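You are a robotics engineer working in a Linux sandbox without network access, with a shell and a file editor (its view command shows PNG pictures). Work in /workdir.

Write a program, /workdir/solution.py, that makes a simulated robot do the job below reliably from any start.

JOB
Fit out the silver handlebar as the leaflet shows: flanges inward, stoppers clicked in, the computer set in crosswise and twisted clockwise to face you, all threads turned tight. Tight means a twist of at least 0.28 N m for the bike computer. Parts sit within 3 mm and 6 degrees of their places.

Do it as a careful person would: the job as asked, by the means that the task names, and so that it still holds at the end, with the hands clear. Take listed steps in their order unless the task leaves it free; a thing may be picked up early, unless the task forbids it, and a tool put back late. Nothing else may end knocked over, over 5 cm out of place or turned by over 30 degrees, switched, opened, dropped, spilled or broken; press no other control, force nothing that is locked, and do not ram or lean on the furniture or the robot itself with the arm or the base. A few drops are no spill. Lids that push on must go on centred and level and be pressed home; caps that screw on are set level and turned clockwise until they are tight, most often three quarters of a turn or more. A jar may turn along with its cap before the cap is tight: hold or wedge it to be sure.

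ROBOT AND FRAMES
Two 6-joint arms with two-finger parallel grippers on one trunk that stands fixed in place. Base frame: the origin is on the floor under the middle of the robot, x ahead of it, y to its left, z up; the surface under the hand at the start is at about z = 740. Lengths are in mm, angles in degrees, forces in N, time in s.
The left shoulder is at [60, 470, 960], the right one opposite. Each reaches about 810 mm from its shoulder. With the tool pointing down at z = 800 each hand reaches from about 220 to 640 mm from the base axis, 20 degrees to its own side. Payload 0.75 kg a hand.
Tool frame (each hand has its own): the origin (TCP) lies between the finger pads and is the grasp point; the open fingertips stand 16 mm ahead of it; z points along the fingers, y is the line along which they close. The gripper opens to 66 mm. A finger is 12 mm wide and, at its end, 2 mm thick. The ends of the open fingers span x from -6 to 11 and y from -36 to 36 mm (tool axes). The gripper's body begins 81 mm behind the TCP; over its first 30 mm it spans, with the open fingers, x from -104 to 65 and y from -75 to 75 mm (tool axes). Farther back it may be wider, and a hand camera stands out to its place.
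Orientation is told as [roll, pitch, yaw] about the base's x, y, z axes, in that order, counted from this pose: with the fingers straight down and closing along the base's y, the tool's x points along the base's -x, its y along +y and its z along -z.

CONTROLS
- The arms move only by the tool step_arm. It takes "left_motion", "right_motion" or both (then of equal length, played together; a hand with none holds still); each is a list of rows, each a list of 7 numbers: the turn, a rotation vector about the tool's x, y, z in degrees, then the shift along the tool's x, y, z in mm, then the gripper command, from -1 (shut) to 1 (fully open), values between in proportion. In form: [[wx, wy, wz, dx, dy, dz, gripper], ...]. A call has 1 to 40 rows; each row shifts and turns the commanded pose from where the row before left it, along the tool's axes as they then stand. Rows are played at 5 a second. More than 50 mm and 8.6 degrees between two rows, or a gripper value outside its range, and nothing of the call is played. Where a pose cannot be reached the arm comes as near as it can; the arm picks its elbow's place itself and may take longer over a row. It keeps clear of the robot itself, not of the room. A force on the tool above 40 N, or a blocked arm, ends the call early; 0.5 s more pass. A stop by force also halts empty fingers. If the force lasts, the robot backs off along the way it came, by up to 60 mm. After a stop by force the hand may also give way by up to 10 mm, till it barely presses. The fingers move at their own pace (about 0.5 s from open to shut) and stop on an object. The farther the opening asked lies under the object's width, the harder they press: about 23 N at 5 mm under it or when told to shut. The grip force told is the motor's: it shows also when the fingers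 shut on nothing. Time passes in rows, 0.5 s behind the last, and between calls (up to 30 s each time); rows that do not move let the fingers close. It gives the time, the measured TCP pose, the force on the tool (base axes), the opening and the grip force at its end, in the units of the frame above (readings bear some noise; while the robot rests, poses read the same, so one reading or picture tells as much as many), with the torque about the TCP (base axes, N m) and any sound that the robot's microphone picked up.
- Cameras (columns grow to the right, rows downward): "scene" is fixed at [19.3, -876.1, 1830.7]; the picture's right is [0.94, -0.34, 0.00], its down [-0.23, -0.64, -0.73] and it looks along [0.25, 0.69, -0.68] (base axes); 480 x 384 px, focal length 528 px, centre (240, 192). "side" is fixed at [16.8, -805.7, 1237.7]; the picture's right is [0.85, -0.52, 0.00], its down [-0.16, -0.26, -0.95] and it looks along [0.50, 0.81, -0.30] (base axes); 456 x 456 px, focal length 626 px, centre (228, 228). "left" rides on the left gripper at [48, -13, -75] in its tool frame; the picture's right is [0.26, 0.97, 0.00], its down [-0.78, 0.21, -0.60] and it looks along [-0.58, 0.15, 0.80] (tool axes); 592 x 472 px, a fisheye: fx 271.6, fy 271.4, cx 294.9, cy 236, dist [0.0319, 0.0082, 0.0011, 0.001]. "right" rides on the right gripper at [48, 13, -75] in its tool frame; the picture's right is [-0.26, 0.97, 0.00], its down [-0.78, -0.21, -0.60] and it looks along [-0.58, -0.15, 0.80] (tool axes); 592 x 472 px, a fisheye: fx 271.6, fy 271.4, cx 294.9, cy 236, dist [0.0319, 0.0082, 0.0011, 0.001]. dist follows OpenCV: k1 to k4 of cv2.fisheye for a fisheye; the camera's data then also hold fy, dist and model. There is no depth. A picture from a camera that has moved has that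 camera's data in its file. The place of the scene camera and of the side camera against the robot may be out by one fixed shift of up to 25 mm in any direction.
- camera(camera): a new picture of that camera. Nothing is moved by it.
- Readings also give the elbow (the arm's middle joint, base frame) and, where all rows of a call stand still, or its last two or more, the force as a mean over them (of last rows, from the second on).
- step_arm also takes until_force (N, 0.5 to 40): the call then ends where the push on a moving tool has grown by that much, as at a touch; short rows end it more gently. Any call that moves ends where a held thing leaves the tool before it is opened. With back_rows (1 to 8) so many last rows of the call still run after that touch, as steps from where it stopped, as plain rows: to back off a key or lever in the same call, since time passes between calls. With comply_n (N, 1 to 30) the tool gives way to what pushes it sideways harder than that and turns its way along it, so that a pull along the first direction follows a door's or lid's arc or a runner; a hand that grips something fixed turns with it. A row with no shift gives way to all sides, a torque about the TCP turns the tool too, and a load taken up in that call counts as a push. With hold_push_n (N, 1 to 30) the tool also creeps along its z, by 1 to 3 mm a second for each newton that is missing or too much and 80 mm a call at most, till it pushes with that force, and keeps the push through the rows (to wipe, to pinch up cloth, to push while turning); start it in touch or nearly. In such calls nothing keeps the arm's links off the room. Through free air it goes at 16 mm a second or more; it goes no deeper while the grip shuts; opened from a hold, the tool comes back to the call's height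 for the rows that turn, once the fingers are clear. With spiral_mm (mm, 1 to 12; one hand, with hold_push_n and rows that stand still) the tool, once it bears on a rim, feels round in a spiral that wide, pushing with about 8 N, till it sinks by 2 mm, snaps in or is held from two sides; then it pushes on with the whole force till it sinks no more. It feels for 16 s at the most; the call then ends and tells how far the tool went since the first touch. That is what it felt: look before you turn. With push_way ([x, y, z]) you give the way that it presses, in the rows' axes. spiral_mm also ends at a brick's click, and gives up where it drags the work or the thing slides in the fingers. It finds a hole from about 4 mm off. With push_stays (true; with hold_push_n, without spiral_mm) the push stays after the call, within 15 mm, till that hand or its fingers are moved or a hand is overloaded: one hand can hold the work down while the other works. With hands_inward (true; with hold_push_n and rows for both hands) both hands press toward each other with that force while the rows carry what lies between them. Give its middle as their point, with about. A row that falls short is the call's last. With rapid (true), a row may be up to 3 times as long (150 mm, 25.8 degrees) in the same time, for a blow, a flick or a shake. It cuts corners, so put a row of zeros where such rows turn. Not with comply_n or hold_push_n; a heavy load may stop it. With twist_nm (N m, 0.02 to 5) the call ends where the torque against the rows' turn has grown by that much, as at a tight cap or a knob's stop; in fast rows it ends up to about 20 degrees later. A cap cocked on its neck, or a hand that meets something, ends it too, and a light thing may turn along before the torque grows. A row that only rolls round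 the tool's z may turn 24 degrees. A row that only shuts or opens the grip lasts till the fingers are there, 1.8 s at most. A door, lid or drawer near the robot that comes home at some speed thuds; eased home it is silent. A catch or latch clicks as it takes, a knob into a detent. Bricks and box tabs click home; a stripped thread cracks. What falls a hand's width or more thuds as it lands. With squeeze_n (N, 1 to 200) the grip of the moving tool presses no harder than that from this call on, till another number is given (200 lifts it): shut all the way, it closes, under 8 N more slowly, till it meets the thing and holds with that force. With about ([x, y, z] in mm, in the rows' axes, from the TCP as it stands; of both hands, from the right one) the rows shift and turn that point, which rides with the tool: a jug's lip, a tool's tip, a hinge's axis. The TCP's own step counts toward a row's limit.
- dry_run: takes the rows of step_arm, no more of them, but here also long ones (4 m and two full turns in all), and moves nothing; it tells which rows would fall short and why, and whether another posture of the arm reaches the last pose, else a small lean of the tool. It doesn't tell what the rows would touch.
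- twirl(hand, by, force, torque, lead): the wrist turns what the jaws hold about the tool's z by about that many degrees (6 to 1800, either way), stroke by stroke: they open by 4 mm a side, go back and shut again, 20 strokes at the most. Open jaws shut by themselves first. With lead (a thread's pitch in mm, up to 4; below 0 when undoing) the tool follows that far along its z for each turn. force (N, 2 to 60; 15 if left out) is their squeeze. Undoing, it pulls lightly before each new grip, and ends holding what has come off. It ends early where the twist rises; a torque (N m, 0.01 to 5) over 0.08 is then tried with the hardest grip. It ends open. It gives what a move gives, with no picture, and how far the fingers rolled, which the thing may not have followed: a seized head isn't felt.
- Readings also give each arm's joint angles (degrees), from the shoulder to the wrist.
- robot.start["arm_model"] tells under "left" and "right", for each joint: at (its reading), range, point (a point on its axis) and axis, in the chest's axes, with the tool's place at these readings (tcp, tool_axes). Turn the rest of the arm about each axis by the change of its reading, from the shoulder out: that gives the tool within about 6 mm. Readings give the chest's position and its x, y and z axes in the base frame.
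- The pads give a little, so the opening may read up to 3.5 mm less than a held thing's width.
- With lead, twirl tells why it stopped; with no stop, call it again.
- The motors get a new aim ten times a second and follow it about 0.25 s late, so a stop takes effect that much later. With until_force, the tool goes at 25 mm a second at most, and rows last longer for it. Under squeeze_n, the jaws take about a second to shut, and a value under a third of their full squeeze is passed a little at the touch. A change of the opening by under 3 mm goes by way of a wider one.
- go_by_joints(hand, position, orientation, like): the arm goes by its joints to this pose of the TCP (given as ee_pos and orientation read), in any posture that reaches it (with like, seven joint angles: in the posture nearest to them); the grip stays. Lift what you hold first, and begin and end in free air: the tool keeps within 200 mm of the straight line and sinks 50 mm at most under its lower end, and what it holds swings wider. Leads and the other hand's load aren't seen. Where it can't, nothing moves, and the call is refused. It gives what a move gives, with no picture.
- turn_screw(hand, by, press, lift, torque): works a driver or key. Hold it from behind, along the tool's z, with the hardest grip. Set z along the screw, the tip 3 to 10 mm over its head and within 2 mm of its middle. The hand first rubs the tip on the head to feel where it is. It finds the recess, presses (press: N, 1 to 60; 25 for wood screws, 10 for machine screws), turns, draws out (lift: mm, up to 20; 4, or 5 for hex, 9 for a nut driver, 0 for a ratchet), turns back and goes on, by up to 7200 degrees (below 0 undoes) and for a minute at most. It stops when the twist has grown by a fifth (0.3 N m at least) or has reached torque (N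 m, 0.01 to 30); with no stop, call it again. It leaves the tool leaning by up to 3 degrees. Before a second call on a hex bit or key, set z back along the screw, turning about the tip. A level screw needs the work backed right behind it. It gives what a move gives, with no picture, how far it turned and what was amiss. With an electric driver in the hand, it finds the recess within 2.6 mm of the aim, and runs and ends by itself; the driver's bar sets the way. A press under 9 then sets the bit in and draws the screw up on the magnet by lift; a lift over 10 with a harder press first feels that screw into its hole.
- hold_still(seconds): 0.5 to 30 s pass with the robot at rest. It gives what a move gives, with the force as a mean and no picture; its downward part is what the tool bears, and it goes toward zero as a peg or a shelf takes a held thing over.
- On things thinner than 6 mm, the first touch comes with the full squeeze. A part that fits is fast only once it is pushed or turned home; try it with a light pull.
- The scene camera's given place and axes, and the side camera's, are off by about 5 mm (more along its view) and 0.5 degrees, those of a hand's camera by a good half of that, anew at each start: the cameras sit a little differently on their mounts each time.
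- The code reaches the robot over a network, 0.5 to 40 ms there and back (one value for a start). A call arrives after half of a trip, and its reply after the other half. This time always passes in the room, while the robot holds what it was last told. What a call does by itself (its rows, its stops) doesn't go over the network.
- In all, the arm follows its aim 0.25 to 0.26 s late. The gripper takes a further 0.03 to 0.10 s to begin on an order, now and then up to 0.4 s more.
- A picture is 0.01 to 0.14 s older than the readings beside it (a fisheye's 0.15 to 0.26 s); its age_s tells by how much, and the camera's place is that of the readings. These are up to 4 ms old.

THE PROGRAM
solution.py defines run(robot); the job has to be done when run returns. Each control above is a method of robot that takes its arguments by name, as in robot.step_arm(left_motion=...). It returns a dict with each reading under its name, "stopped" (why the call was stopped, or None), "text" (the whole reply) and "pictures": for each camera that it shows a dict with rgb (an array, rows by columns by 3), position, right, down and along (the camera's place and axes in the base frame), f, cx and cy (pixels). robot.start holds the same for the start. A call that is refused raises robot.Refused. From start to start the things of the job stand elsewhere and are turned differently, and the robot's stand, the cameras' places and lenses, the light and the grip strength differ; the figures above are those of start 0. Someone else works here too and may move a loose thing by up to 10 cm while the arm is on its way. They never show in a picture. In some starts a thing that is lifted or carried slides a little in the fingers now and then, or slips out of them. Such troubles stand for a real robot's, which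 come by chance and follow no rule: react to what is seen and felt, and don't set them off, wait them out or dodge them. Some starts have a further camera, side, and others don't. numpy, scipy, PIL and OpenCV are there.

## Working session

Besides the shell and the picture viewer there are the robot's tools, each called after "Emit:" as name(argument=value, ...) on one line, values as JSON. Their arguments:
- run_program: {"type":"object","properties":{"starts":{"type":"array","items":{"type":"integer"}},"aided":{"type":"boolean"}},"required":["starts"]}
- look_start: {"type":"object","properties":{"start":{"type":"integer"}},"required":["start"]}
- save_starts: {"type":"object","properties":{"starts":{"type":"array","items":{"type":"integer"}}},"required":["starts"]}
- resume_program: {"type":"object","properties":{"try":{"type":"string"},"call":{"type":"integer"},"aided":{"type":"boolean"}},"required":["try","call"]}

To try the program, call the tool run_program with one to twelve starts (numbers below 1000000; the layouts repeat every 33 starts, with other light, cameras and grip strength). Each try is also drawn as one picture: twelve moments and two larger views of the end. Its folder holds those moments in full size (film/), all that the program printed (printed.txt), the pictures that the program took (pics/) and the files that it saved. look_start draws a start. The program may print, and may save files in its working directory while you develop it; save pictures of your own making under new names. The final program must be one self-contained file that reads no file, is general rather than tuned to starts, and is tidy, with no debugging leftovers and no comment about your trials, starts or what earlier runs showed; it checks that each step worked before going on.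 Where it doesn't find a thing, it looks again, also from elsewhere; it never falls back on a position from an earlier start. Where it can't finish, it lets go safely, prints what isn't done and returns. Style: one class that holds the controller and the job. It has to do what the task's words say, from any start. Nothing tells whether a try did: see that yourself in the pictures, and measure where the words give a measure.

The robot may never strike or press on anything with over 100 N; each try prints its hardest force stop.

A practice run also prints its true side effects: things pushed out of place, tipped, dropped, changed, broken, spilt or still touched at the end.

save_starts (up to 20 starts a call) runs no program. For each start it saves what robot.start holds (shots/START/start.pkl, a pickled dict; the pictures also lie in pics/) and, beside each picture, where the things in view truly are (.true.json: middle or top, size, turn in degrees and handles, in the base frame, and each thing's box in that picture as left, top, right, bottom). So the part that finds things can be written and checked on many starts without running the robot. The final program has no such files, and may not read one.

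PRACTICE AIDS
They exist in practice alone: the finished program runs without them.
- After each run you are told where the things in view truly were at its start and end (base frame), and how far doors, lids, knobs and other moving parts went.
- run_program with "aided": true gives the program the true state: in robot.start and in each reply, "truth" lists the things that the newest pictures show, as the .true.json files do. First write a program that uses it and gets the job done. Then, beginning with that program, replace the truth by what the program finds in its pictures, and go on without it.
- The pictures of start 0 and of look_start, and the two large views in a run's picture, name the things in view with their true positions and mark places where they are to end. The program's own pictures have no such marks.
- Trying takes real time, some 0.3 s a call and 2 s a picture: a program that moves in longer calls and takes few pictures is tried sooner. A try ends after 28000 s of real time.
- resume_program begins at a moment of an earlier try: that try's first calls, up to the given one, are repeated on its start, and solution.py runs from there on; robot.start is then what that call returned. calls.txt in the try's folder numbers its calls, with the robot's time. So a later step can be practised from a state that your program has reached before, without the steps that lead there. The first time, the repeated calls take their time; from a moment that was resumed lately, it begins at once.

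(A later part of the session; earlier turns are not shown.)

```bash
cd /workdir && cat src/45_survey.py src/50_pick.py src/55_bar.py src/35_find.py
```

```text
    # ------------------------------------------------------------------ surveying the table

    def move_both(self, position, yaw, lean):
        """Takes both hands to mirrored poses high over the table."""
        goals = {hand: self.joints(hand, downward(np.multiply(position, (1, SIDE[hand], 1)), -SIDE[hand] * yaw, lean)) for hand in HANDS}
        if self.follow({hand: self.spaced(hand, [self.true_q(hand), goals[hand]], 30, 7) for hand in HANDS}):
            raise RuntimeError("a hand was stopped while looking round")

    def survey(self, shift=(0, 0, 0)):
        """Pictures of the whole table from both hands."""
        self.opening = dict.fromkeys(HANDS, OPEN)
        views = []
        for position, yaw, lean in SURVEY:
            self.move_both(np.add(position, shift), yaw, lean)
            self.play({hand: [self.aim[hand]] for hand in HANDS})
            views += [self.look(hand, rested=True) for hand in HANDS]
        self.move_both(*PARKED)
        return views

    def park(self, hand):
        position, yaw, lean = PARKED
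        T = downward(np.multiply(position, (1, SIDE[hand], 1)), -SIDE[hand] * yaw, lean)
        if np.linalg.norm(difference(T, self.tool(hand)) * np.repeat([1, 100], 3)) > 25:
            self.travel(hand, T)

    def make_way(self, hand):
        """Parks the other hand."""
        self.park(HANDS[1 - HANDS.index(hand)])

    def get_bearings(self):
        """Calibrates the arms and finds the stand, the leaflet and the parts."""
        views, seats = [], dict(self.mount)
        for shift in ((0, 0, 0), (-25, -30, 30), (-10, 35, 50)):
            views = views[-20:] + self.survey(shift)
            self.mount = dict(seats)
            agreeing, points = self.calibrate(views)
            if agreeing > 100 and self.locate_stand(views):
                break
        else:
            raise RuntimeError("the handlebar was not found")
        neighbours = [block(self.stand @ frame(p=(0, side * (off + 400), -140)), (600, 400, height))
                      for side in (-1, 1) for off, height in ((520, 55), (640, 200))]
        self.socket = self.stand
        self.fixed = ROOM + self.stand_blocks + [self.locate_leaflet(points)] + neighbours
        self.take_stock(views)

    def take_stock(self, views):
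        """Finds the parts that still lie on the table."""
        y = self.stand[1, 3]
        self.parts = [part for part in self.parts if "seat" in part]
        for solid, count in ((GRIP, 2), (COLLAR, 4), (STOPPER, 2), (COMPUTER, 1)):
            count -= sum(part["solid"] is solid for part in self.parts)
            found = self.find(solid, views, (195, y - 520, TABLE + 8), (660, y + 520, TABLE + 42), count) if count else []
            self.parts += [{"solid": solid, "pose": T} for T in found]
        for T in (part["pose"] for part in self.parts if part["solid"] is GRIP and 26 < part["pose"][2, 3] - TABLE < 40):
            T = axis_frame(T[:3, 3], T[:3, 2] * (1, 1, 0), EZ)
            self.rests = [old for old in self.rests if np.linalg.norm(old[:3, 3] - T[:3, 3]) > 150] + [T]
        self.fixtures = self.fixed + [b for T in self.rests for b in rest_blocks(T)]

    # ------------------------------------------------------------------ picking up

    def refit(self, part, views):
        """Measures a lying part anew; tells whether it is still about where it was."""
        solid, best = part["solid"], (None, 0.0)
        for reaches in ((4, 2.5, 1.5, 1, 0.7), (10, 7, 5, 3, 2, 1, 0.7)):
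            best = max(best, self.fit(solid, part["pose"], views, (6, 6, 3, 2, 2, 10), reaches=reaches), key=lambda fit: fit[1])
            if best[1] > 0.7:
                break
        self.note(solid, part["pose"][:3, 3], *best)
        if best[1] > 0.5:
            part["pose"] = best[0]
        return best[1] > 0.5

    def pick(self, part, plan):
        """Takes the part as planned, looking at it twice on the way in, and draws it clear."""
        hand, way, name, views = plan["hand"], plan["entry"][:3], part["solid"]["name"], []
        self.make_way(hand)
        self.opening[hand] = plan["entry"][3]
        self.travel(hand, shifted(part["pose"] @ plan["grasp"], 70 * way))
        for off in (24, 0):
            views.append(self.look(hand))
            if not self.refit(part, views):
                raise RuntimeError(f"the {name} is not where it was")
            T = part["pose"] @ plan["grasp"]
            if self.slide(hand, shifted(T, off * way), 10 if off else 5):
                raise RuntimeError(f"the {hand} hand was stopped on its way to the {name}")
        self.settle(hand, T, 1.0, 3)
        self.tell(hand, "at", T)
        width = self.fingers(hand, 0)
        if abs(width - part["solid"]["across"] + 2) > 4.5:
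            self.fingers(hand, plan["entry"][3])
            self.slide(hand, shifted(T, 70 * way))
            raise RuntimeError(f"the fingers did not close on the {name}")
        part["in_hand"] = inverse(plan["grasp"])
        part["in_hand"][[0, 2], 3] = (inverse(self.tool(hand)) @ part["pose"])[[0, 2], 3]
        if part["solid"] is COLLAR and part["in_hand"][0, 2] < 0:
            part["in_hand"] = part["in_hand"] @ frame(about(1, np.pi))
        part["origin"], part["pose"], self.held[hand] = part["pose"], None, part
        raised = shifted(self.tool(hand), 7 * EZ)
        self.slide(hand, raised, 5)
        self.slide(hand, shifted(raised, 55 * way))

    def check_hold(self, hand, view):
        """Measures how the part lies in the fingers."""
        part, tool = self.held[hand], self.pose(hand, view["q"] + self.offset[hand])
        best = (None, 0.0)
        for x, z, angle in ((0, 0, 0), (0, 6, 0), (6, 0, 0), (-6, 0, 0), (0, -6, 0), (0, 0, 15), (0, 0, -15), (0, 4, 30), (0, 4, -30)):
            guess = tool @ frame(about(1, angle * DEG), (x, 0, z)) @ part["in_hand"]
            best = max(best, self.fit(part["solid"], guess, [view], (4, 0.7, 4, 3, 10, 3), tool, (4, 2.5, 1.5, 1, 0.7)), key=lambda fit: fit[1])
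            if best[1] > 0.6:
                break
        self.note(part["solid"], apply(tool, part["in_hand"][:3, 3]), *best)
        if best[1] > 0.35:
            part["in_hand"] = inverse(tool) @ best[0]
        return best[1] > 0.35

    def set_down(self, hand, T, way, opening):
        """Lays the held part down with the tool at T."""
        part = self.held[hand]
        self.travel(hand, shifted(T, 8 * EZ + 50 * way))
        self.slide(hand, shifted(T, 8 * EZ))
        self.slide(hand, shifted(T, -2 * EZ), 3, free=False)
        part["pose"], self.held[hand] = self.tool(hand) @ part["in_hand"], None
        self.fingers(hand, opening)
        self.slide(hand, shifted(self.tool(hand), 60 * way))

    def lay_aside(self, hand):
        """Puts the held part back where it came from, or else on a clear spot of the table."""
        part = self.held[hand]
        places = np.vstack([[part["origin"]], self.free_places(part, part["origin"])])
        tools = places @ inverse(part["in_hand"])
        costs, exits = self.grasp_costs(hand, part, tools, 40.0 * (np.arange(len(tools)) > 0))
        if costs.min() == np.inf:
            raise RuntimeError(f"there is no place for the {part['solid']['name']}")
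        self.set_down(hand, tools[costs.argmin()], exits[costs.argmin(), :3], exits[costs.argmin(), 3])

    def stage(self, part, uses):
        """Plans a pick that suits the part's use, first moving the part to a better place if need be."""
        bearable = min(prices.min() for _, prices in uses.values()) + (8 if part["solid"] in (STOPPER, COMPUTER) else 40)
        for _ in range(4):
            plan = self.plan_pick(part, uses)
            relay = self.plan_relay(part, uses) if plan["cost"] > bearable else plan
            if part["solid"] is COMPUTER and min(plan["cost"], relay["cost"]) > bearable and self.swivel(part):
                continue
            if relay["cost"] + 6 >= plan["cost"]:
                break
            self.pick(part, relay)
            self.set_down(relay["hand"], relay["place"] @ relay["grasp"], relay["exit"][:3], relay["exit"][3])
        else:
            plan = self.plan_pick(part, uses)
        if plan["cost"] == np.inf:
            raise RuntimeError(f"no hand can get at the {part['solid']['name']}")
        return plan

    # ------------------------------------------------------------------ fitting out the bar

    def on_bar(self, hand, s):
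        return self.ends[hand] @ frame(p=s * EZ)

    def station(self, hand, T):
        """How far in from the bar's end T lies."""
        return (inverse(self.ends[hand]) @ T)[2, 3]

    def sight_end(self, hand):
        """Measures the bar's end closely, with the camera of the hand that will work on it."""
        self.opening[hand], views = OPEN, []
        for roll in (-15, 30, 5):
            self.travel(hand, self.approach(holding(self.ends[hand], 5, SIDE[hand] * roll, 15), [40])[0])
            views.append(self.look(hand))
        T, share = self.fit(BAR_END, self.ends[hand], views, (4, 4, 4, 0.5, 0.7, 0.1), self.ends[hand])
        self.note(BAR_END, self.ends[hand][:3, 3], T, share)
        if share > 0.4:
            self.ends[hand] = axis_frame(T[:3, 3], T[:3, 2], EZ)

    def locate_on_bar(self, hand, part):
        """Measures where on the bar a part sits, from here and else from other sides; gives its station."""
        shape = dict(part["solid"], shaft=11.1, tubes=part["solid"]["tubes"][:2])
        near, views = self.station(hand, part["pose"]), []
        for roll in (None, 20, -20):
            if roll:
                self.opening[hand] = OPEN
                self.travel(hand, self.approach(holding(part["pose"], -25, roll, 15), [55])[0])
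            views = views[-1:] + [self.look(hand)]
            T, share = max((self.fit(shape, self.on_bar(hand, near + off), views, (1.5, 1.5, 5, 0.7, 0.7, 0.1), self.ends[hand], (4, 2.5, 1.5, 1, 0.7))
                            for off in (0, -5, -10, -18, 5)), key=lambda fit: fit[1])
            self.note(shape, part["pose"][:3, 3], T, share)
            if share > (0.4 if roll else 0.55):
                part["pose"] = axis_frame(T[:3, 3], self.ends[hand][:3, 2], EZ)
                return self.station(hand, T)
        self.parts = [other for other in self.parts if other is not part]
        raise RuntimeError(f"the {part['solid']['name']} is not on the bar")

    def carried(self, hand):
        """The held part's pose."""
        return self.tool(hand) @ self.held[hand]["in_hand"]

    def thread(self, hand, seat):
        """Carries the held part to the bar's end and feels it on."""
        part, axis = self.held[hand], self.ends[hand][:3, 2]
        front = part["solid"]["tubes"][-1][1]
        for spiral in (4, 4, 6, 8):
            cost, T = self.threading(hand, part["in_hand"], np.linspace(-front - 25, seat, 3))
            if cost == np.inf:
                break
            self.travel(hand, shifted(T, (-front - 20) * axis))
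            aim = T @ part["in_hand"]
            self.check_hold(hand, self.look(hand))
            T = shifted(aim @ inverse(part["in_hand"]), (-front - 5) * axis)
            if self.leeway(hand, self.joints(hand, T)) < 0 or np.abs(difference(T, self.tool(hand))[3:]).max() > 10 * DEG:
                continue
            self.slide(hand, T, 4)
            self.settle(hand, T, 0.8, 2)
            self.tell(hand, "pre", T)
            self.feel_in(hand, axis, 6, spiral)
            self.tell(hand, "spiral", T)
            self.check_hold(hand, self.look(hand))
            tip = apply(inverse(self.ends[hand]) @ self.carried(hand), front * EZ)
            print("   tip", tip)
            if tip[2] > (4.5 if part["solid"] is COLLAR else 8) and np.hypot(*tip[:2]) < 5:
                return
            self.slide(hand, shifted(self.tool(hand), -(18 + max(tip[2], 0)) * axis), 5, free=False)
        raise RuntimeError(f"the {part['solid']['name']} does not go on the bar")

    def push_along(self, hand, goal, forces):
        """Slides the held part in along the bar to that station, presses it home with these forces in turn, and lets it go."""
        part, axis = self.held[hand], self.ends[hand][:3, 2]
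        front, up = part["solid"]["tubes"][-1][1], self.carried(hand)[:3, 1]

        def lined_up():
            P = self.carried(hand)
            bearing = front - np.clip((self.station(hand, P) + front) / 2, 0, front)
            P = axis_frame(apply(P, bearing * EZ) - bearing * axis, axis, up)
            return self.station(hand, P), P[:3, 3], P @ inverse(part["in_hand"])

        s, at, T = lined_up()
        for _ in range(12):
            before, stroke = s, min(goal - s, 18 if s < 0 else 45)
            if stroke < 2.5:
                break
            self.slide(hand, shifted(T, stroke * axis), 6, free=False)
            self.tell(hand, "stroke %.1f" % (s + stroke - goal), shifted(T, stroke * axis))
            s, at, T = lined_up()
            if s - before < 0.3 * stroke and goal - s > 5:
                self.press(hand, T, 12 * axis, at)
                self.tell(hand, "unjam", T)
                s, at, T = lined_up()
            if s - before < 1:
                break
        self.heard = ""
        for force in forces:
            self.press(hand, T, force * axis, at)
            s, at, T = lined_up()
            self.tell(hand, "press %d %.1f %s" % (force, s - goal, self.heard), T)
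            part["clicked"] = "snap" in self.heard
            if part["clicked"]:
                break
        self.relax(hand)
        part["pose"], self.held[hand] = self.on_bar(hand, self.station(hand, self.carried(hand))), None
        self.fingers(hand, RELEASE)
        self.slide(hand, self.approach(self.tool(hand), [40])[0])

    def regrip(self, hand, part):
        """Takes a part that is on the bar anew, with no finger ahead of it."""
        pitch, depth = (45, 7) if part["solid"] is STOPPER else (12, 3)
        in_hand = inverse(holding(np.eye(4), 25 if part["solid"] is GRIP else flush(pitch, depth) - 0.7, 0, pitch, depth))
        s = self.station(hand, part["pose"])
        cost, T = self.threading(hand, in_hand, np.array([s, part["seat"][1]]))
        if cost == np.inf:
            raise RuntimeError(f"the {part['solid']['name']} cannot be reached on the bar")
        T = shifted(T, (part["pose"] - self.ends[hand])[:3, 3])
        self.opening[hand] = RELEASE
        self.travel(hand, self.approach(T, [35])[0])
        self.slide(hand, T, 6)
        self.settle(hand, T, 0.8, 2)
        self.fingers(hand, 0)
        part["in_hand"], self.held[hand] = in_hand, part

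    def fit_part(self, hand, solid, seat):
        """Puts a part of this kind on its seat, or finishes seating the one that is there."""
        forces = (12, 18, 25) if solid is STOPPER else (7,)
        part = next((part for part in self.parts if part.get("seat") == (hand, seat)), None)
        if part is None:
            lying = sorted((part for part in self.parts if part["solid"] is solid and "seat" not in part), key=lambda part: -SIDE[hand] * part["pose"][1, 3])
            if not lying:
                raise RuntimeError(f"no {solid['name']} was found")
            stations = np.linspace(-solid["tubes"][-1][1] - 25, seat, 3)
            uses = {hand: self.grasps(solid, lambda in_hand: self.threading(hand, in_hand, stations)[0])}
            part = min(lying[:2 if seat == SEATS[0][2] else 1], key=lambda part: self.plan_pick(part, uses)["cost"])
            self.pick(part, self.stage(part, uses))
            self.thread(hand, seat)
            part["seat"] = hand, seat
            self.push_along(hand, *((seat - 4, ()) if solid is COLLAR else (seat, forces)))
        for _ in range(4):
            gap = seat - self.locate_on_bar(hand, part)
            print("  gap %.1f" % gap, self.notes[-1][3])
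            if part.get("clicked") if solid is STOPPER else gap < 2.5 and "clicked" in part:
                return
            self.regrip(hand, part)
            self.push_along(hand, seat, forces)
        raise RuntimeError(f"the {solid['name']} does not go home")

    # ------------------------------------------------------------------ finding things

    def patches(self, solid, views, low, high):
        """Middle and long axis of each place in this box where the pictures agree on the solid's colour, best first."""
        colour, radius = solid["patch"]
        xs, ys, zs = (np.arange(a, b, step) for a, b, step in zip(low, high, (3, 3, 8)))
        points = np.stack(np.meshgrid(zs, xs, ys, indexing="ij"), -1)[..., [1, 2, 0]]
        total, weights = np.zeros(points.shape[:3]), np.full(points.shape[:3], 0.02)
        for view in views:
            local = apply(inverse(self.camera(view)), points).astype(np.float32)
            pixels = to_pixels(view["lens"], local)
            weight = self.in_sight(view, pixels) * (200 / np.linalg.norm(local, axis=-1)) ** 3
            total += weight * sample(self.evidence(view, colour), pixels)
            weights += weight
        mean = total / weights
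        score = gaussian_filter(mean, (0, radius / 3, radius / 3)) - gaussian_filter(mean, (0, radius, radius))
        tops = np.argwhere((score == maximum_filter(score, (9, int(radius * 2.5), int(radius * 2.5)))) & (score > 0.1))
        found = []
        for k, i, j in tops[np.argsort(-score[tuple(tops.T)])]:
            near = np.linalg.norm(points[k] - points[k, i, j], axis=-1) < max(4 * radius, 7 * radius - 21)
            pieces = label(near & (gaussian_filter(mean[k], 1) > 0.6 * gaussian_filter(mean[k], radius / 3)[i, j]))[0]
            inside = points[k][(pieces == pieces[i, j]) & near]
            long = np.linalg.eigh(np.cov(inside[:, :2].T))[1][:, 1]
            found.append((inside.mean(0) if radius > 10 else points[k, i, j], np.arctan2(long[1], long[0])))
        return found

    def best_views(self, point, views, count=4):
        """The views that show this point largest, with nothing of the hand or the stand before it."""
        scores = []
        for view in views:
            camera = self.camera(view)
            local = apply(inverse(camera), point + 12 * np.vstack([np.eye(3), -np.eye(3)]))
            seen = self.in_sight(view, to_pixels(view["lens"], local)[None]).mean()
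            way = camera[:3, 3] - point
            hidden = distances(self.stand_blocks, point + unit(way) * np.arange(45, np.linalg.norm(way), 8)[:, None]).min() < 4
            scores.append(seen ** 2 * (0.3 if hidden else 1) / np.linalg.norm(way))
        return [views[k] for k in np.argsort(scores)[::-1][:count] if scores[k] > 0.4 * max(scores)]

    def find(self, solid, views, low, high, count=1):
        """Poses of up to that many such things in this box."""
        found = []
        for middle, long in self.patches(solid, views, low, high)[:count + 6]:
            if any(np.linalg.norm(middle - T[:3, 3]) < 20 for T, _ in found):
                continue
            near = self.best_views(middle, views)
            best, share = None, 0.0
            for tilt, yaw, height in solid["postures"]:
                guess = frame(about(2, long + yaw * DEG) @ about(1, tilt * DEG), (*middle[:2], TABLE + height))
                T, met = self.fit(solid, guess, near, (6, 6, 6, 2, 2, 20), reaches=(8, 6, 4, 2.5, 1.5, 1, 0.7))
                if met > share:
                    best, share = T, met
                if share > 0.85 and (solid not in (GRIP, COMPUTER) or yaw > 90):
                    break
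            self.note(solid, middle, best, share)
            if share > 0.5:
                found.append((best, share))
            if sum(share > 0.75 for _, share in found) == count:
                break
        return [T for T, _ in sorted(found, key=lambda entry: -entry[1])[:count]]

    def locate_stand(self, views):
        """Finds the computer mount and both ends of the bar."""
        for mount in self.find(MOUNT, views, (450, -300, TABLE + 122), (800, 300, TABLE + 160), 2):
            for yaw in sorted(np.arange(-30, 30.1, 1.5), key=abs):
                S = frame(about(2, yaw * DEG), mount[:3, 3])
                fits = {}
                for hand in HANDS:
                    guess = S @ bar_end(SIDE[hand])
                    near = self.best_views(apply(guess, 30 * EZ), views)
                    fits[hand] = self.fit(BAR_END, guess, near, (6, 4, 5, 0.5, 1, 0.1), guess, (8, 6, 4, 2.5, 1.5, 1, 0.7))
                    self.note(BAR_END, guess[:3, 3], *fits[hand])
                if min(share for _, share in fits.values()) > 0.45:
                    self.ends = {hand: T for hand, (T, _) in fits.items()}
                    across = (self.ends["left"] - self.ends["right"])[:3, 3]
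                    self.stand = axis_frame(mount[:3, 3], EZ, across)
                    self.stand_blocks = stand_blocks(self.stand)
                    return True
        return False

    def locate_leaflet(self, points):
        """The leaning leaflet behind the bar as an obstacle, from matched points; without them, as near as it can stand."""
        local = apply(inverse(self.stand), points)
        local = local[(np.abs(local - (90, 0, 0)) < (170, 340, 120)).all(1)]
        best, middle, slope = 15, np.array([45.0, 0, 0]), about(1, -54 * DEG)
        for yaw in np.arange(-24, 24.1, 2) * DEG:
            R = about(2, yaw) @ about(1, -54 * DEG)
            depth = local @ R[:, 2]
            for level in np.arange(-130, -15, 4):
                flat = np.abs(depth - level) < 5
                if flat.sum() > best:
                    best, slope = flat.sum(), R
                    middle = R @ [0, np.percentile(local[flat] @ R[:, 1], (3, 97)).mean(), level]
        return block(self.stand @ frame(slope, middle) @ frame(p=(0, 0, -30)), (230, 250, 33))
```

```bash
cd /workdir && cat src/20_calib.py src/30_vision.py util.py ed.py; ls runs; ls start0/pics
```

```text
    # ------------------------------------------------------------------ self-calibration

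    def features(self, view):
        grey = cv2.cvtColor(view["rgb"], cv2.COLOR_RGB2GRAY)
        usable = cv2.erode(self.unhidden(view), np.ones((13, 13), np.uint8))
        keys, words = cv2.SIFT_create(1500, contrastThreshold=0.008).detectAndCompute(grey, usable)
        pixels = np.array([k.pt for k in keys]) - 0.25
        colour = sample(cv2.blur(view["rgb"], (9, 9)), pixels[None])[0] + 1.0
        tint = np.log(colour[:, :2] / colour[:, 1:])
        plain = np.linalg.norm(tint - np.median(tint, axis=0), axis=1) < 0.05
        return to_rays(view["lens"], pixels), np.sqrt(words / words.sum(1, keepdims=True)), plain

    @staticmethod
    def matches(features, cameras, gate):
        """Features seen in two pictures: the pictures' numbers, both rays, and whether they are grey."""
        found = []
        for i, (rays_i, words_i, plain) in enumerate(features):
            for j, (rays_j, words_j, _) in enumerate(features[:i]):
                base = cameras[j][:3, 3] - cameras[i][:3, 3]
                if not 15 < np.linalg.norm(base) < 380:
                    continue
                across = unit(np.cross(rays_i @ cameras[i][:3, :3].T, base)) @ cameras[j][:3, :3]
                alike = words_i @ words_j.T
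                alike[np.abs(across.astype(np.float32) @ rays_j.T.astype(np.float32)) > gate] = 0
                own, best = np.arange(len(alike)), alike.argmax(1)
                mutual, first = alike.argmax(0)[best] == own, 1 - alike[own, best]
                alike[own, best] = 0
                good = mutual & (first < 0.55 * (1 - alike.max(1))) & (first < 0.08)
                found += [(i, j, rays_i[k], rays_j[best[k]], plain[k]) for k in own[good]]
        return [np.array(column) for column in zip(*found)]

    @staticmethod
    def match_errors(A, B, rays_a, rays_b):
        """Per match, in radians: how far the rays miss each other and the table; and where they meet."""
        a, b = np.einsum("nij,nj->ni", A[:, :3, :3], rays_a), np.einsum("nij,nj->ni", B[:, :3, :3], rays_b)
        base = B[:, :3, 3] - A[:, :3, 3]
        across_a, across_b = np.cross(a, base), np.cross(b, base)
        miss = (across_a * b).sum(1) / np.sqrt((across_a ** 2).sum(1) + (across_b ** 2).sum(1))
        normal = np.cross(a, b)
        meet = A[:, :3, 3] + a * (-(across_b * normal).sum(1) / (normal ** 2).sum(1))[:, None]
        on_table = A[:, :3, 3] + a * ((TABLE - A[:, 2, 3]) / np.minimum(a[:, 2], -0.05))[:, None]
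        height = (np.cross(unit(on_table - B[:, :3, 3]), b) * unit(across_a)).sum(1) / 1.5
        return np.stack([miss, height], 1), meet

    def calibrate(self, views):
        """Finds the joints' zero errors and the cameras' seats from what overlapping pictures share.

        Gives the number of matches that agree with the table's height, and the matched points in the room."""
        count = len(views)
        seats = dict(self.mount)
        spread = np.r_[np.tile(np.r_[np.array([1, .6, .6, 2.5, 2.5, 2.5]) * DEG, self.SEAT_SPREAD], 2),
                       np.tile(self.VIEW_SPREAD, count)]

        def cameras(x):
            for k, hand in enumerate(HANDS):
                self.offset[hand] = x[12 * k:12 * k + 6]
                self.mount[hand] = nudged(seats[hand], x[12 * k + 6:12 * k + 12])
            for view, fix in zip(views, x[24:].reshape(-1, 6)):
                view["fix"] = fix
            return np.array([self.camera(view) for view in views])

        def adjust(x, found, on_table, scales):
            a, b, rays_a, rays_b = found[:4]
            columns = np.concatenate([6 * a[:, None] + np.arange(6), 6 * b[:, None] + np.arange(6)], 1)
            tiny = np.diag([1e-3] * 3 + [1e-6] * 3)
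            for scale in scales:
                C = cameras(x)
                chain = np.c_[np.zeros((6 * count, 24)), np.eye(6 * count)]
                for k in range(24):
                    moved = cameras(x + 1e-5 * np.eye(len(x))[k])
                    chain[:, k] = np.concatenate([difference(m, c) for m, c in zip(moved, C)]) / 1e-5
                errors = self.match_errors(C[a], C[b], rays_a, rays_b)[0]
                J = np.zeros((len(a), 2, 12))
                for k, step in enumerate(tiny):
                    moved = np.array([nudged(c, step) for c in C])
                    J[..., k] = (self.match_errors(moved[a], C[b], rays_a, rays_b)[0] - errors) / step[k]
                    J[..., 6 + k] = (self.match_errors(C[a], moved[b], rays_a, rays_b)[0] - errors) / step[k]
                weight = np.c_[np.ones(len(a)), on_table] / (1 + (errors / scale) ** 2) ** 2 / (1.5 * scale) ** 2
                weight[:, 1] *= np.abs(errors[:, 0]) < 2 * scale
                H, g = np.zeros((6 * count, 6 * count)), np.zeros(6 * count)
                np.add.at(H, (columns[:, :, None], columns[:, None, :]), np.einsum("nri,nr,nrj->nij", J, weight, J))
                np.add.at(g, columns, np.einsum("nri,nr->ni", J, weight * errors))
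                x = x - np.linalg.solve(chain.T @ H @ chain + np.diag(spread ** -2), chain.T @ g + x / spread ** 2)
            C = cameras(x)
            return (x,) + self.match_errors(C[a], C[b], rays_a, rays_b)

        features = [self.features(view) for view in views]
        x = np.zeros(len(spread))
        found = self.matches(features, cameras(x), 0.2)
        x, errors, meet = adjust(x, found, np.zeros(len(found[0])), np.geomspace(0.1, 0.002, 10))
        found = self.matches(features, cameras(x), 0.012)
        x, errors, meet = adjust(x, found, np.zeros(len(found[0])), [0.003, 0.002])
        on_table = (found[4] & (np.abs(meet - [470, 0, TABLE]) < [210, 520, 20]).all(1) & (np.abs(errors[:, 0]) < 0.003))
        x, errors, meet = adjust(x, found, on_table, [0.03, 0.015, 0.008, 0.004, 0.002, 0.0015, 0.0015, 0.0015])
        return int((np.abs(errors[on_table]) < 0.003).all(1).sum()), meet[np.abs(errors[:, 0]) < 0.003]

    # ------------------------------------------------------------------ fitting outlines

    def unhidden(self, view):
        """The pixels that show the room rather than the hand or the lens's rim."""
        if "free" not in view:
            lens, seat = view["lens"], self.mount[view["hand"]]
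            size = view["rgb"].shape[1::-1]
            grid = np.stack(np.meshgrid(np.linspace(0, size[0], 74), np.linspace(0, size[1], 59)), -1)
            rays = to_rays(lens, grid)
            margin = np.minimum(rays @ seat[2, :3] - 0.2, rays[..., 2] - 0.44).astype(np.float32)
            free = (cv2.resize(margin, size) > 0).astype(np.uint8)
            for side in (-1, 1):
                for piece in FINGER:
                    corners = apply(inverse(seat), (np.array(piece) + EY * view["width"] / 2) * [1, side, 1])
                    flat = corners[:, :2] / np.maximum(corners[:, 2:], 1)
                    hull = unit(corners[cv2.convexHull(flat.astype(np.float32), returnPoints=False)[:, 0]])
                    edge = np.linspace(hull, np.roll(hull, -1, 0), 8, axis=1).reshape(-1, 3)
                    cv2.fillPoly(free, [np.round(to_pixels(lens, edge)).astype(np.int32)], 0)
            view["free"] = cv2.erode(free, np.ones((5, 5), np.uint8))
        return view["free"]

    def in_sight(self, view, pixels):
        return sample(cv2.copyMakeBorder(self.unhidden(view), 1, 1, 1, 1, cv2.BORDER_CONSTANT, value=0), pixels + 1)

    def balanced(self, view):
        """The picture scaled so that the table's grey is one in each channel."""
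        rgb = view["rgb"].astype(np.float32)
        usable = rgb[::4, ::4][self.unhidden(view)[::4, ::4] > 0] + 1
        tint = np.log(usable[:, :2] / usable[:, 1:])
        grey = (np.abs(tint) < 0.2).all(1) & (usable[:, 1] > 45) & (usable.max(1) < 245)
        grey &= (np.abs(tint - np.median(tint[grey], axis=0)) < 0.05).all(1)
        return rgb / np.median(usable[grey], axis=0)

    def evidence(self, view, colour):
        """A picture that is the higher the more a pixel has this colour."""
        if colour not in view:
            rgb = view["plain"] if "plain" in view else cv2.GaussianBlur(self.balanced(view), (0, 0), 0.6)
            red, green, blue = np.moveaxis(rgb, -1, 0)
            light = rgb.mean(2)
            view[colour] = {"blue": lambda: np.clip((blue - red) / (light + 0.25), 0, 1),
                            "orange": lambda: np.clip((red - green) / (light + 0.25) - 0.15, 0, 1),
                            "dark": lambda: np.clip(1.2 - 1.2 * rgb.max(2), 0, 1),
                            "green": lambda: np.clip((8 * green - 4 * (red + blue)) / (light + 0.25), 0, 1),
                            "display": lambda: np.clip(6 * green - 3 * (red + blue), 0, 1) * (light > 0.8),
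                            "plain": lambda: rgb,
                            "metal": lambda: 1.5 * np.log(rgb + 0.2)}[colour]()
        return view[colour]

    def edges(self, solid, T, view, reach):
        """For each outline point in sight: its direction, how far off the picture's edge is (mm), pixels per mm, contrast."""
        local = inverse(self.camera(view)) @ T
        points, normals = outline(solid, inverse(local)[:3, 3])
        pixels = to_pixels(view["lens"], apply(local, points))
        across = (to_pixels(view["lens"], apply(local, points + 0.1 * normals)) - pixels) / 0.1
        scale = np.linalg.norm(across, axis=1)
        seen = self.in_sight(view, pixels[:, None] + unit(across)[:, None] * np.array([[-2], [2]])).min(1) > 0
        if seen.sum() < 4:
            return None
        points, normals, pixels, across, scale = (a[seen] for a in (points, normals, pixels, across, scale))
        half = int(np.ceil(2 * np.clip(reach * np.median(scale), 1.5, 30)))
        steps = np.arange(-half - 6, half + 7) / 2
        probes = pixels[:, None] + steps[:, None] * unit(across)[:, None]
        sideways = unit(across)[:, None, ::-1] * [1, -1]
        fall, change = (np.mean([sample(self.evidence(view, colour), probes + k * sideways) for k in (-1, 0, 1)], axis=0)
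                        for colour in (solid["colour"], "plain"))
        fall, change = fall[:, :-4] - fall[:, 4:], change[:, :-4] - change[:, 4:]
        if fall.ndim == 3:
            fall = np.linalg.norm(fall - gaussian_filter1d(fall, 4, axis=1), axis=2)
        fall = fall * (minimum_filter1d(self.in_sight(view, probes), 5, axis=1)[:, 2:-2] > 0)
        fall = (fall * (fall >= maximum_filter1d(fall, 3, axis=1)))[:, 4:-4]
        rows, best = np.arange(len(fall)), (fall / (1 + (2 * steps[6:-6] / half) ** 2)).argmax(1)
        # The colour score finds the edge; the plain colours, which blur evenly, place it.
        near = change[rows[:, None], best[:, None] + np.arange(1, 8)]
        near = (near * unit(near[:, 2:5].sum(1))[:, None]).sum(2)
        peak = near[:, 1:-1].argmax(1)
        before, top, after = (near[rows, peak + k] for k in range(3))
        between = np.clip((after - before) / np.maximum(2 * top - before - after, 1e-6), -1, 1) / 2
        return points, normals, (steps[6:-6][best] + (peak - 2 + between) / 2) / scale, scale, fall[rows, best]

    def fit(self, solid, guess, views, spread, axes=np.eye(4), reaches=(6, 4, 2.5, 1.5, 1, 0.7)):
        """Lays the solid's outline on the pictures' edges; gives its pose and the share of the outline that is met.

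        spread holds the guess's uncertainty along and about the axes of that frame, in mm and degrees."""
        T, share = guess, 0.0
        own = np.kron(np.eye(2), axes[:3, :3].T @ guess[:3, :3])
        firmness = own.T @ np.diag((np.array(spread) * np.repeat([1, DEG], 3)) ** -2.0) @ own
        for reach in reaches:
            found = [e for e in (self.edges(shape, T, view, reach) for shape in solid.get("marks", [solid]) for view in views) if e]
            if not found:
                return guess, 0.0
            points, normals, off, scale, contrast = (np.concatenate(column) for column in zip(*found))
            J = np.c_[normals, np.cross(points, normals)]
            trust = np.clip(contrast / 0.15, 0, 1) ** 2 * (contrast > 0.03)
            noise = np.maximum(0.5 / scale + 0.1, reach / 4)
            gone, x = difference(inverse(guess) @ T, np.eye(4)), np.zeros(6)
            for width in (3, 2, 1.5, 1.5):
                weight = trust / (1 + ((off - J @ x) / (width * noise)) ** 2) ** 2 / (8 * noise ** 2)
                x = np.linalg.solve(J.T @ (J * weight[:, None]) + firmness, J.T @ (weight * off) - firmness @ gone)
            T = T @ nudged(np.eye(4), x)
            share = (trust * (np.abs(off - J @ x) < 2 * noise)).sum() / max(len(off), 25)
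        return T, share

import os; os.environ.setdefault('OMP_NUM_THREADS','1'); os.environ.setdefault('OPENBLAS_NUM_THREADS','1')
from job import *
import re, glob, json, sys
class FakeRobot:
    def __init__(s,start): s.start=start
def load(run,fresh=True,name="log"):
    d=pickle.load(open(f'/workdir/runs/{run}/{name}.pkl','rb'))
    j=Dev(FakeRobot(d["start"]))
    if fresh: j.views=d['views']; j.hist=d['hist']
    else: j.__dict__.update(d)
    return j
def truth(n):
    th={}
    for f in glob.glob(f'/workdir/shots/{n%33}/pics/*.true.json'):
        for t in json.load(open(f))['things']: th[(t['name'],tuple(t['centre']))]=t
    return list(th.values())
def show(ims,cols,name='a',sc=1):
    ims=[cv2.resize(i,None,fx=sc,fy=sc,interpolation=cv2.INTER_AREA if sc<1 else cv2.INTER_CUBIC) if sc!=1 else i for i in ims]
    H=max(i.shape[0] for i in ims); W=max(i.shape[1] for i in ims); rows=(len(ims)+cols-1)//cols
    M=np.zeros((rows*H,cols*W,3),np.uint8)
    for k,i in enumerate(ims): M[k//cols*H:k//cols*H+i.shape[0],k%cols*W:k%cols*W+i.shape[1]]=i if i.ndim==3 else i[...,None]
    cv2.imwrite(f'/workdir/view/{name}.png',M[:,:,::-1])
def loadcal(run):
    j=load(run); j.offset,j.mount,fx=pickle.load(open(f'/workdir/cal_{run}.pkl','rb'))
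    for v,f in zip(j.views,fx): v['fix']=f
    return j
def bright(im,g=0.55): return (255*(im/255.)**g).astype(np.uint8)
def overlay(j,solid,T,v,size=None,sc=3,g=0.7,pad=15,im=None):
    L=inverse(j.camera(v))@T; P,N=outline(solid,inverse(L)[:3,3]); px=to_pixels(v['lens'],apply(L,P))
    lo=np.maximum(px.min(0)-pad,0).astype(int); hi=np.minimum(px.max(0)+pad,[591,471]).astype(int)
    if (hi-lo).min()<8: return None
    if size: sc=size/(hi-lo).max()
    im=cv2.resize((bright(v['rgb'],g) if im is None else im)[lo[1]:hi[1],lo[0]:hi[0]],None,fx=sc,fy=sc,interpolation=cv2.INTER_CUBIC)
    for p in (px-lo+.5)*sc-.5: cv2.circle(im,(int(p[0]*8),int(p[1]*8)),8,(0,255,0),-1,cv2.LINE_AA,3)
    cv2.putText(im,str(v.get('n','')),(2,12),0,.45,(255,255,0),1)
    return im
def load5(run):
    import geo0
    V,X=geo0.load(run); j=loadcal('006_start13'); j.views=[]
    for n,p in enumerate(V):
        j.views.append({'hand':p['h'],'rgb':np.array(p['rgb']),'width':66.,'lens':j.lens['left'],'pose':frame(p['R'],p['C']),'n':n})
    j.camera=lambda v:v['pose']
    return j
def tposes(things):
    out=[]
    for t in things:
        c=np.array(t['centre'],float); y=t['yaw']*DEG
        if abs(c[1])>560: continue
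        ax=np.array([-np.sin(y),np.cos(y),0])
        if t['name']=='lock collar': out.append(('collar',COLLAR,axis_frame(c,ax,EZ)))
        if t['name']=='flanged grip': out.append(('grip',GRIP,axis_frame(c,ax,EZ)))
        if t['name']=='bar end stopper': out.append(('stopper',STOPPER,axis_frame(c+[0,0,9],-EZ,EY)))
        if t['name']=='bike computer': out.append(('computer',COMPUTER,frame(about(2,y+np.pi/2),c+[0,0,10])))
    return out
def nearest(j,solid,T,n=4,views=None):
    sc=[]
    for v in views or j.views:
        e=j.edges(solid,T,v,1)
        if e: sc.append((len(e[0])*np.median(e[3]),v['n'],v))
    return [s[2] for s in sorted(sc,key=lambda s:-s[0])[:n]]
def shapefit(make,p,groups,its=5,spread=(5,5,5,10,10,.1),prior=1.):
    # groups: list of [j,T,views]; joint Gauss-Newton over shape and poses
    p=np.array(p,float); p0=p.copy()
    for it in range(its):
        S=make(p); n=len(p); H=np.zeros((n+6*len(groups),)*2); g=np.zeros(len(H)); H[:n,:n]=np.eye(n)/prior**2; g[:n]=(p0-p)/prior**2; rs=[]
        for gi,G in enumerate(groups):
            j,T,V=G; T,sh=j.fit(S,T,V,spread,(2.5,1.5,1,.7,.7)); G[1]=T
            idx=np.r_[:n,n+6*gi:n+6*gi+6]; H[idx[n:],idx[n:]]+=(np.array(spread)*np.repeat([1,DEG],3))**-2.
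            for v in V:
                e=j.edges(S,T,v,1)
                if not e: continue
                P,N,off,sc,con=e; eye=(inverse(T)@j.camera(v))[:3,3]; Js=[]
                for k in range(n):
                    P2,N2=outline(make(p+.1*np.eye(n)[k]),eye); d=np.linalg.norm(P[:,None]-P2[None],axis=2); b=d.argmin(1)
                    Js.append(((P2[b]-P)*N).sum(1)/.1*(d.min(1)<.3))
                J=np.c_[np.array(Js).T,N,np.cross(P,N)]; noise=.4/sc+.05; w=np.clip(con/.15,0,1)**2/(1+(off/1.5/noise)**2)**2/(4*noise**2)
                H[np.ix_(idx,idx)]+=J.T@(J*w[:,None]); g[idx]+=J.T@(w*off); rs+=list(np.abs(off*sc)[con>.1])
        x=np.linalg.solve(H,g); p=p+x[:n]
        for gi,G in enumerate(groups): G[1]=G[1]@nudged(np.eye(4),x[n+6*gi:n+6*gi+6])
    print(p,'+-',np.sqrt(np.diag(np.linalg.inv(H)))[:n],'median px',np.median(rs))
    return p
def render(j,v,blocks,box=None,sc=2,g=.6):
    x0,y0,x1,y1=box or (0,0,592,472)
    px=np.stack(np.meshgrid(np.arange(x0,x1,1.),np.arange(y0,y1,1.)),-1); C=j.camera(v); R=(to_rays(v['lens'],px)@C[:3,:3].T).reshape(-1,3); t=np.full(len(R),10.); act=np.arange(len(R))
    for _ in range(40):
        d=np.concatenate([distances(blocks,C[:3,3]+R[a]*t[a,None]) for a in np.array_split(act,max(1,len(act)//20000))]); t[act]+=d; act=act[(d>.05)&(t[act]<900)]
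        if not len(act): break
    t=np.minimum(t,900).reshape(px.shape[:2]).astype(np.float32)
    e=(np.abs(cv2.Laplacian(t,cv2.CV_32F))>3)&(t<=cv2.blur(t,(3,3)))
    im=cv2.resize(bright(v['rgb'],g)[y0:y1,x0:x1],None,fx=sc,fy=sc,interpolation=cv2.INTER_CUBIC)
    ys,xs=np.nonzero(e); im[ys*sc+sc//2,xs*sc+sc//2]=(0,255,0)
    cv2.putText(im,str(v.get('n','')),(2,12),0,.45,(255,255,0),1)
    return im
def world(n):
    j=load('006_start13'); M=pickle.load(open('/workdir/mounts.pkl','rb'))[n]; th=truth(n)
    j.stand=frame(p=[*M,881]); j.stand_blocks=stand_blocks(j.stand); j.ends={h:j.stand@bar_end(SIDE[h]) for h in HANDS}
    lf=[t for t in th if t['name']=='handlebar leaflet']
    c,y=(np.array(lf[0]['centre'])-[20,0,0],lf[0]['yaw']+90) if lf else (np.array([M[0]+30,M[1],873]),0)
    j.fixtures=ROOM+j.stand_blocks+[block(frame(about(2,y*DEG)@about(1,-54*DEG),c)@frame(p=(0,0,-30)),(230,250,33))]
    rests=[t for t in th if 'grip rest' in t['name']]
    for nm,so,T in tposes(th):
        if abs(T[1,3]-M[1])>500: continue
        if so in (GRIP,COLLAR):
            r=min(rests,key=lambda r:abs(np.cross([np.cos(r['yaw']*DEG),np.sin(r['yaw']*DEG),0],T[:3,3]-r['centre'])[2])+.3*np.linalg.norm(T[:3,3]-r['centre']))
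            T=axis_frame(T[:3,3],-np.array([np.cos(r['yaw']*DEG),np.sin(r['yaw']*DEG),0]),EZ)
            if so is GRIP: j.fixtures+=rest_blocks(T)
        if so is COMPUTER: T=shifted(T,[0,0,-2])
        if so is STOPPER and T[2,3]<761.5: T=frame(about(2,-51*DEG-np.pi/2)@about(1,112*DEG),T[:3,3]-[0,0,7])
        j.parts.append({'solid':so,'pose':T})
    return j
def topview(j,sc=.6,extra=()):
    xs,ys=np.arange(760,160,-2.),np.arange(560,-620,-2.)+j.stand[1,3]
    g=np.stack(np.meshgrid(xs,ys,indexing='ij'),-1); im=np.full(g.shape[:2]+(3,),255,np.uint8); B=np.array(j.obstacles()[1:])
    for z,c in ((746,(200,170,120)),(755,(230,120,40)),(772,(200,80,20)),(820,(120,120,255)),(845,(90,90,200)),(865,(60,60,60))):
        im[distances(B,np.concatenate([g,np.full(g.shape[:2]+(1,),z)],-1))<0]=c
    for T in [p['pose'] for p in j.parts]+list(extra):
        p=np.array([ys[0]-T[1,3],xs[0]-T[0,3]])/2; d=-T[1::-1,0]*25
        cv2.arrowedLine(im,tuple(p.astype(int).tolist()),tuple((p+d).astype(int).tolist()),(0,160,0),1)
    return im
def scatter(x,y,xl=None,yl=None,W=400,H=300,title=''):
    x,y=np.array(x),np.array(y); xl=xl or (x.min(),x.max()); yl=yl or (y.min(),y.max()); im=np.full((H,W,3),255,np.uint8)
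    f=lambda a,b:(int((a-xl[0])/(xl[1]-xl[0])*(W-1)),int((yl[1]-b)/(yl[1]-yl[0])*(H-1)))
    cv2.line(im,f(xl[0],0),f(xl[1],0),(180,180,180)); cv2.line(im,f(0,yl[0]),f(0,yl[1]),(180,180,180))
    for a,b in zip(x,y): cv2.circle(im,f(a,b),1,(0,0,200),-1)
    cv2.putText(im,'%s x %.1f..%.1f y %.1f..%.1f'%(title,*xl,*yl),(2,12),0,.4,(0,0,0),1); cv2.rectangle(im,(0,0),(W-1,H-1),(0,0,0))
    return im
def sub(f,a,b):
    s=open('/workdir/src/'+f).read(); assert s.count(a)==1,(f,a,s.count(a)); open('/workdir/src/'+f,'w').write(s.replace(a,b))
def between(f,a,b,new):
    s=open('/workdir/src/'+f).read(); i=s.index(a); k=s.index(b,i+1) if b else len(s); open('/workdir/src/'+f,'w').write(s[:i]+new+s[k:])
002_start1
004_start1
005_start1
005_start7
006_start0
006_start13
006_start24
006_start3
006_start41
006_start55
007_start13
008_start13
009_start13
010_start13
011_start13
012_start13
013_start13
014_start13
015_start13
016_start22
016_start26
016_start28
017_start28
018_start28
019_start28
020_start22
020_start28
021_start28
022_start28
023_start28
024_start28
025_start28
026_start28
027_start28
000_left.json
000_left.png
000_right.json
000_right.png
000_scene.json
000_scene.png
000_side.json
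000_side.png
```

View /workdir/start0/pics/000_scene.png

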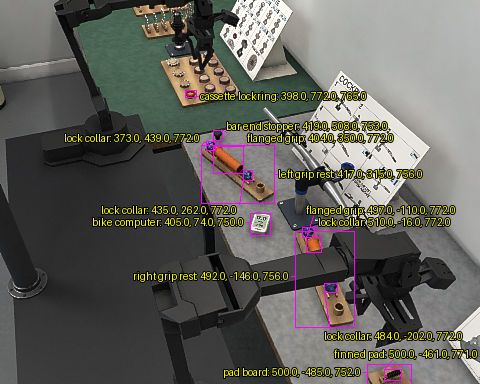

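```bash
cd /workdir && cat t13.py t12.py; ls view | head -50; ls runs/027_start28 runs/027_start28/film; cat runs/027_start28/printed.txt | head -60
```

```text
from util import *
for n in (1,13,2,8,5,4,3,11,12,0):
    j=world(n); j.socket=j.stand; j.offset={h:np.zeros(6) for h in HANDS}; print(n,j.stand[:2,3])
    for yaw in (90,75,60,45):
        R=[]
        for h in HANDS:
          for flip in (0,180):
            for lean in range(20,66,4):
                for along in (-24,-12,0,12,24):
                    G=clasping(flip,lean,along); q=j.joints(h,j.in_socket(yaw,np.array([0,20]))@G); lw=j.leeway(h,q).min()
                    if lw>0:
                        g=np.array(j.gaps(h,q,58,j.fixtures)).min(1); R.append((round(float(j.strain(h,q).max()+j.crowding(*g)),1),h,flip,lean,along,round(lw),g,q[0]/DEG))
        R.sort(key=lambda r:r[0])
        if R and R[0][0]<99:
            print('  ',yaw,*R[0])
            if R[0][0]<4: break
from util import *
import time
for n in map(int,sys.argv[1:]):
    j=world(n); j.socket=j.stand; j.offset={h:np.zeros(6) for h in HANDS}; t=time.time()
    j.parts=[p for p in j.parts if p['solid'] is COMPUTER]; c=j.parts[0]; c['pose'][2,3]=760
    h,G,hi=j.plan_twist(); o=[n,j.stand[:2,3],h,hi,np.round(G[:3,2],2),'sw',j.sweep(h,G,np.array([-6,6,18.]))]
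    uses={h:j.grasps(COMPUTER,lambda ih:j.setting(h,ih)[0]) for h in HANDS}
    p=j.plan_pick(c,uses); r=j.plan_relay(c,uses); o+=['best %.0f pick %.0f relay %.0f'%(min(u[1].min() for u in uses.values()),p['cost'],r['cost'])]
    hb=min(HANDS,key=lambda h:uses[h][1].min()); y=j.setting(hb,inverse(uses[hb][0][uses[hb][1].argmin()]))[1]; o+=['yaw',y]
    for a,b in ((min(y,80),90),(90,min(hi-6,60))):
        pl=j.plan_nudge(c,j.in_socket(a),b-a); o+=['n %.0f %s %.0f/%.0f'%(pl['cost'],pl.get('hand'),pl.get('by',0),b-a)]
    print(*o,'%.0fs'%(time.time()-t),flush=True)
a.png
b.png
mask_left.png
mask_right.png
scene_0.png
scene_1.png
scene_2.png
side_0.png
side_1.png
side_2.png
runs/027_start28:
calls.txt
film
film.png
log.pkl
pics
printed.txt
solution.py

runs/027_start28/film:
00_112s.png
01_121s.png
02_128s.png
03_135s.png
04_143s.png
05_155s.png
06_172s.png
07_181s.png
08_191s.png
09_202s.png
10_213s.png
11_224s.png
in [0.4 0.5 0.1] [-0.2 -0.2 30.1] F [-3.4, -1.7, 8.4] Tq 0.03 ([568.0, -15.0, 888.0], -60.0, 0) 
cw [0.1 0.7 0.2] [-0.1 -0.2 22.5] F [-8.4, -8.5, -0.1] Tq 0.12 ([568.0, -15.0, 888.0], -68.0, 0) 
lift [-0.3  0.6  0.5] [-0.   0.1 22.5] F [-0.2, -1.7, -8.0] Tq -0.11 ([568.0, -15.0, 888.0], -68.0, 0) 
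32 [0.1 0.4 0.3] [-0.1  0.1 32. ] F [4.1, 6.6, -1.3] Tq -0.09 ([568.0, -15.0, 888.0], -58.0, 0) 
40 [ 2.2 -0.8 -0. ] [ 1.1 -0.6 38.9] F [6.0, 7.7, -0.5] Tq -1.4 ([568.0, -15.0, 888.0], -57.0, 0) 
45 [ 3.5 -1.4 -0.2] [ 1.8 -0.7 43. ] F [-1.0, 2.5, -0.8] Tq -1.93 ([568.0, -15.0, 888.0], -57.0, 0) 
  read 32.7 [-0.86  0.35  0.23] [-0.01  0.46] 1.0 ([568.0, -15.0, 888.0], -57.0, 0)
left (-1, np.float64(-43.61653231458904), 36)
32.7 ([568.0, -15.0, 888.0], -57.0, 0) [1.35 0.77 1.2 ] 
39.7 ([568.0, -15.0, 888.0], -57.0, 0) [ 3.13  4.73 -0.21] 
46.7 ([568.0, -15.0, 888.0], -57.0, 0) [ 4.9   9.47 -2.68] 
  read 32.4 [-0.08 -1.11 -0.74] [ 0.6  -0.28] 1.0 ([568.0, -15.0, 888.0], -57.0, 0)
left (-1, np.float64(-43.61653231458904), 36)
32.4 ([568.0, -15.0, 888.0], -57.0, 0) [0.82 1.46 0.59] 
39.4 ([568.0, -15.0, 888.0], -57.0, 0) [ 1.5   3.51 -1.8 ] 
46.4 ([568.0, -15.0, 888.0], -57.0, 0) [ 2.72  7.81 -5.03] 
  read 32.4 [ 0.01 -1.2  -0.62] [ 0.58 -0.32] 1.0 ([568.0, -15.0, 888.0], -57.0, 0)
left (1, np.float64(-58.61653231458904), 44)
32.4 ([568.0, -15.0, 888.0], -57.0, 0) [-0.12  0.29  4.51] 
29.4 ([568.0, -15.0, 888.0], -57.0, 0) [-1.07 -0.49  4.79] 
26.4 ([568.0, -15.0, 888.0], -58.0, 0) [-1.38 -0.74  4.7 ] 
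  read 31.7 [-0.22 -0.95 -0.75] [ 0.69 -0.34] 1.0 ([568.0, -15.0, 888.0], -58.0, 0)
left (-1, np.float64(-43.61653231458904), 36)
31.7 ([568.0, -15.0, 888.0], -58.0, 0) [0.83 1.2  1.22] 
39.7 ([568.0, -15.0, 888.0], -57.0, 0) [ 1.54  3.31 -2.63] 
47.7 ([568.0, -15.0, 888.0], -57.0, 0) [ 3.65  8.96 -5.02] 
  read 32.4 [ 0.16 -1.18 -0.49] [ 0.55 -0.31] 1.0 ([568.0, -15.0, 888.0], -57.0, 0)
```

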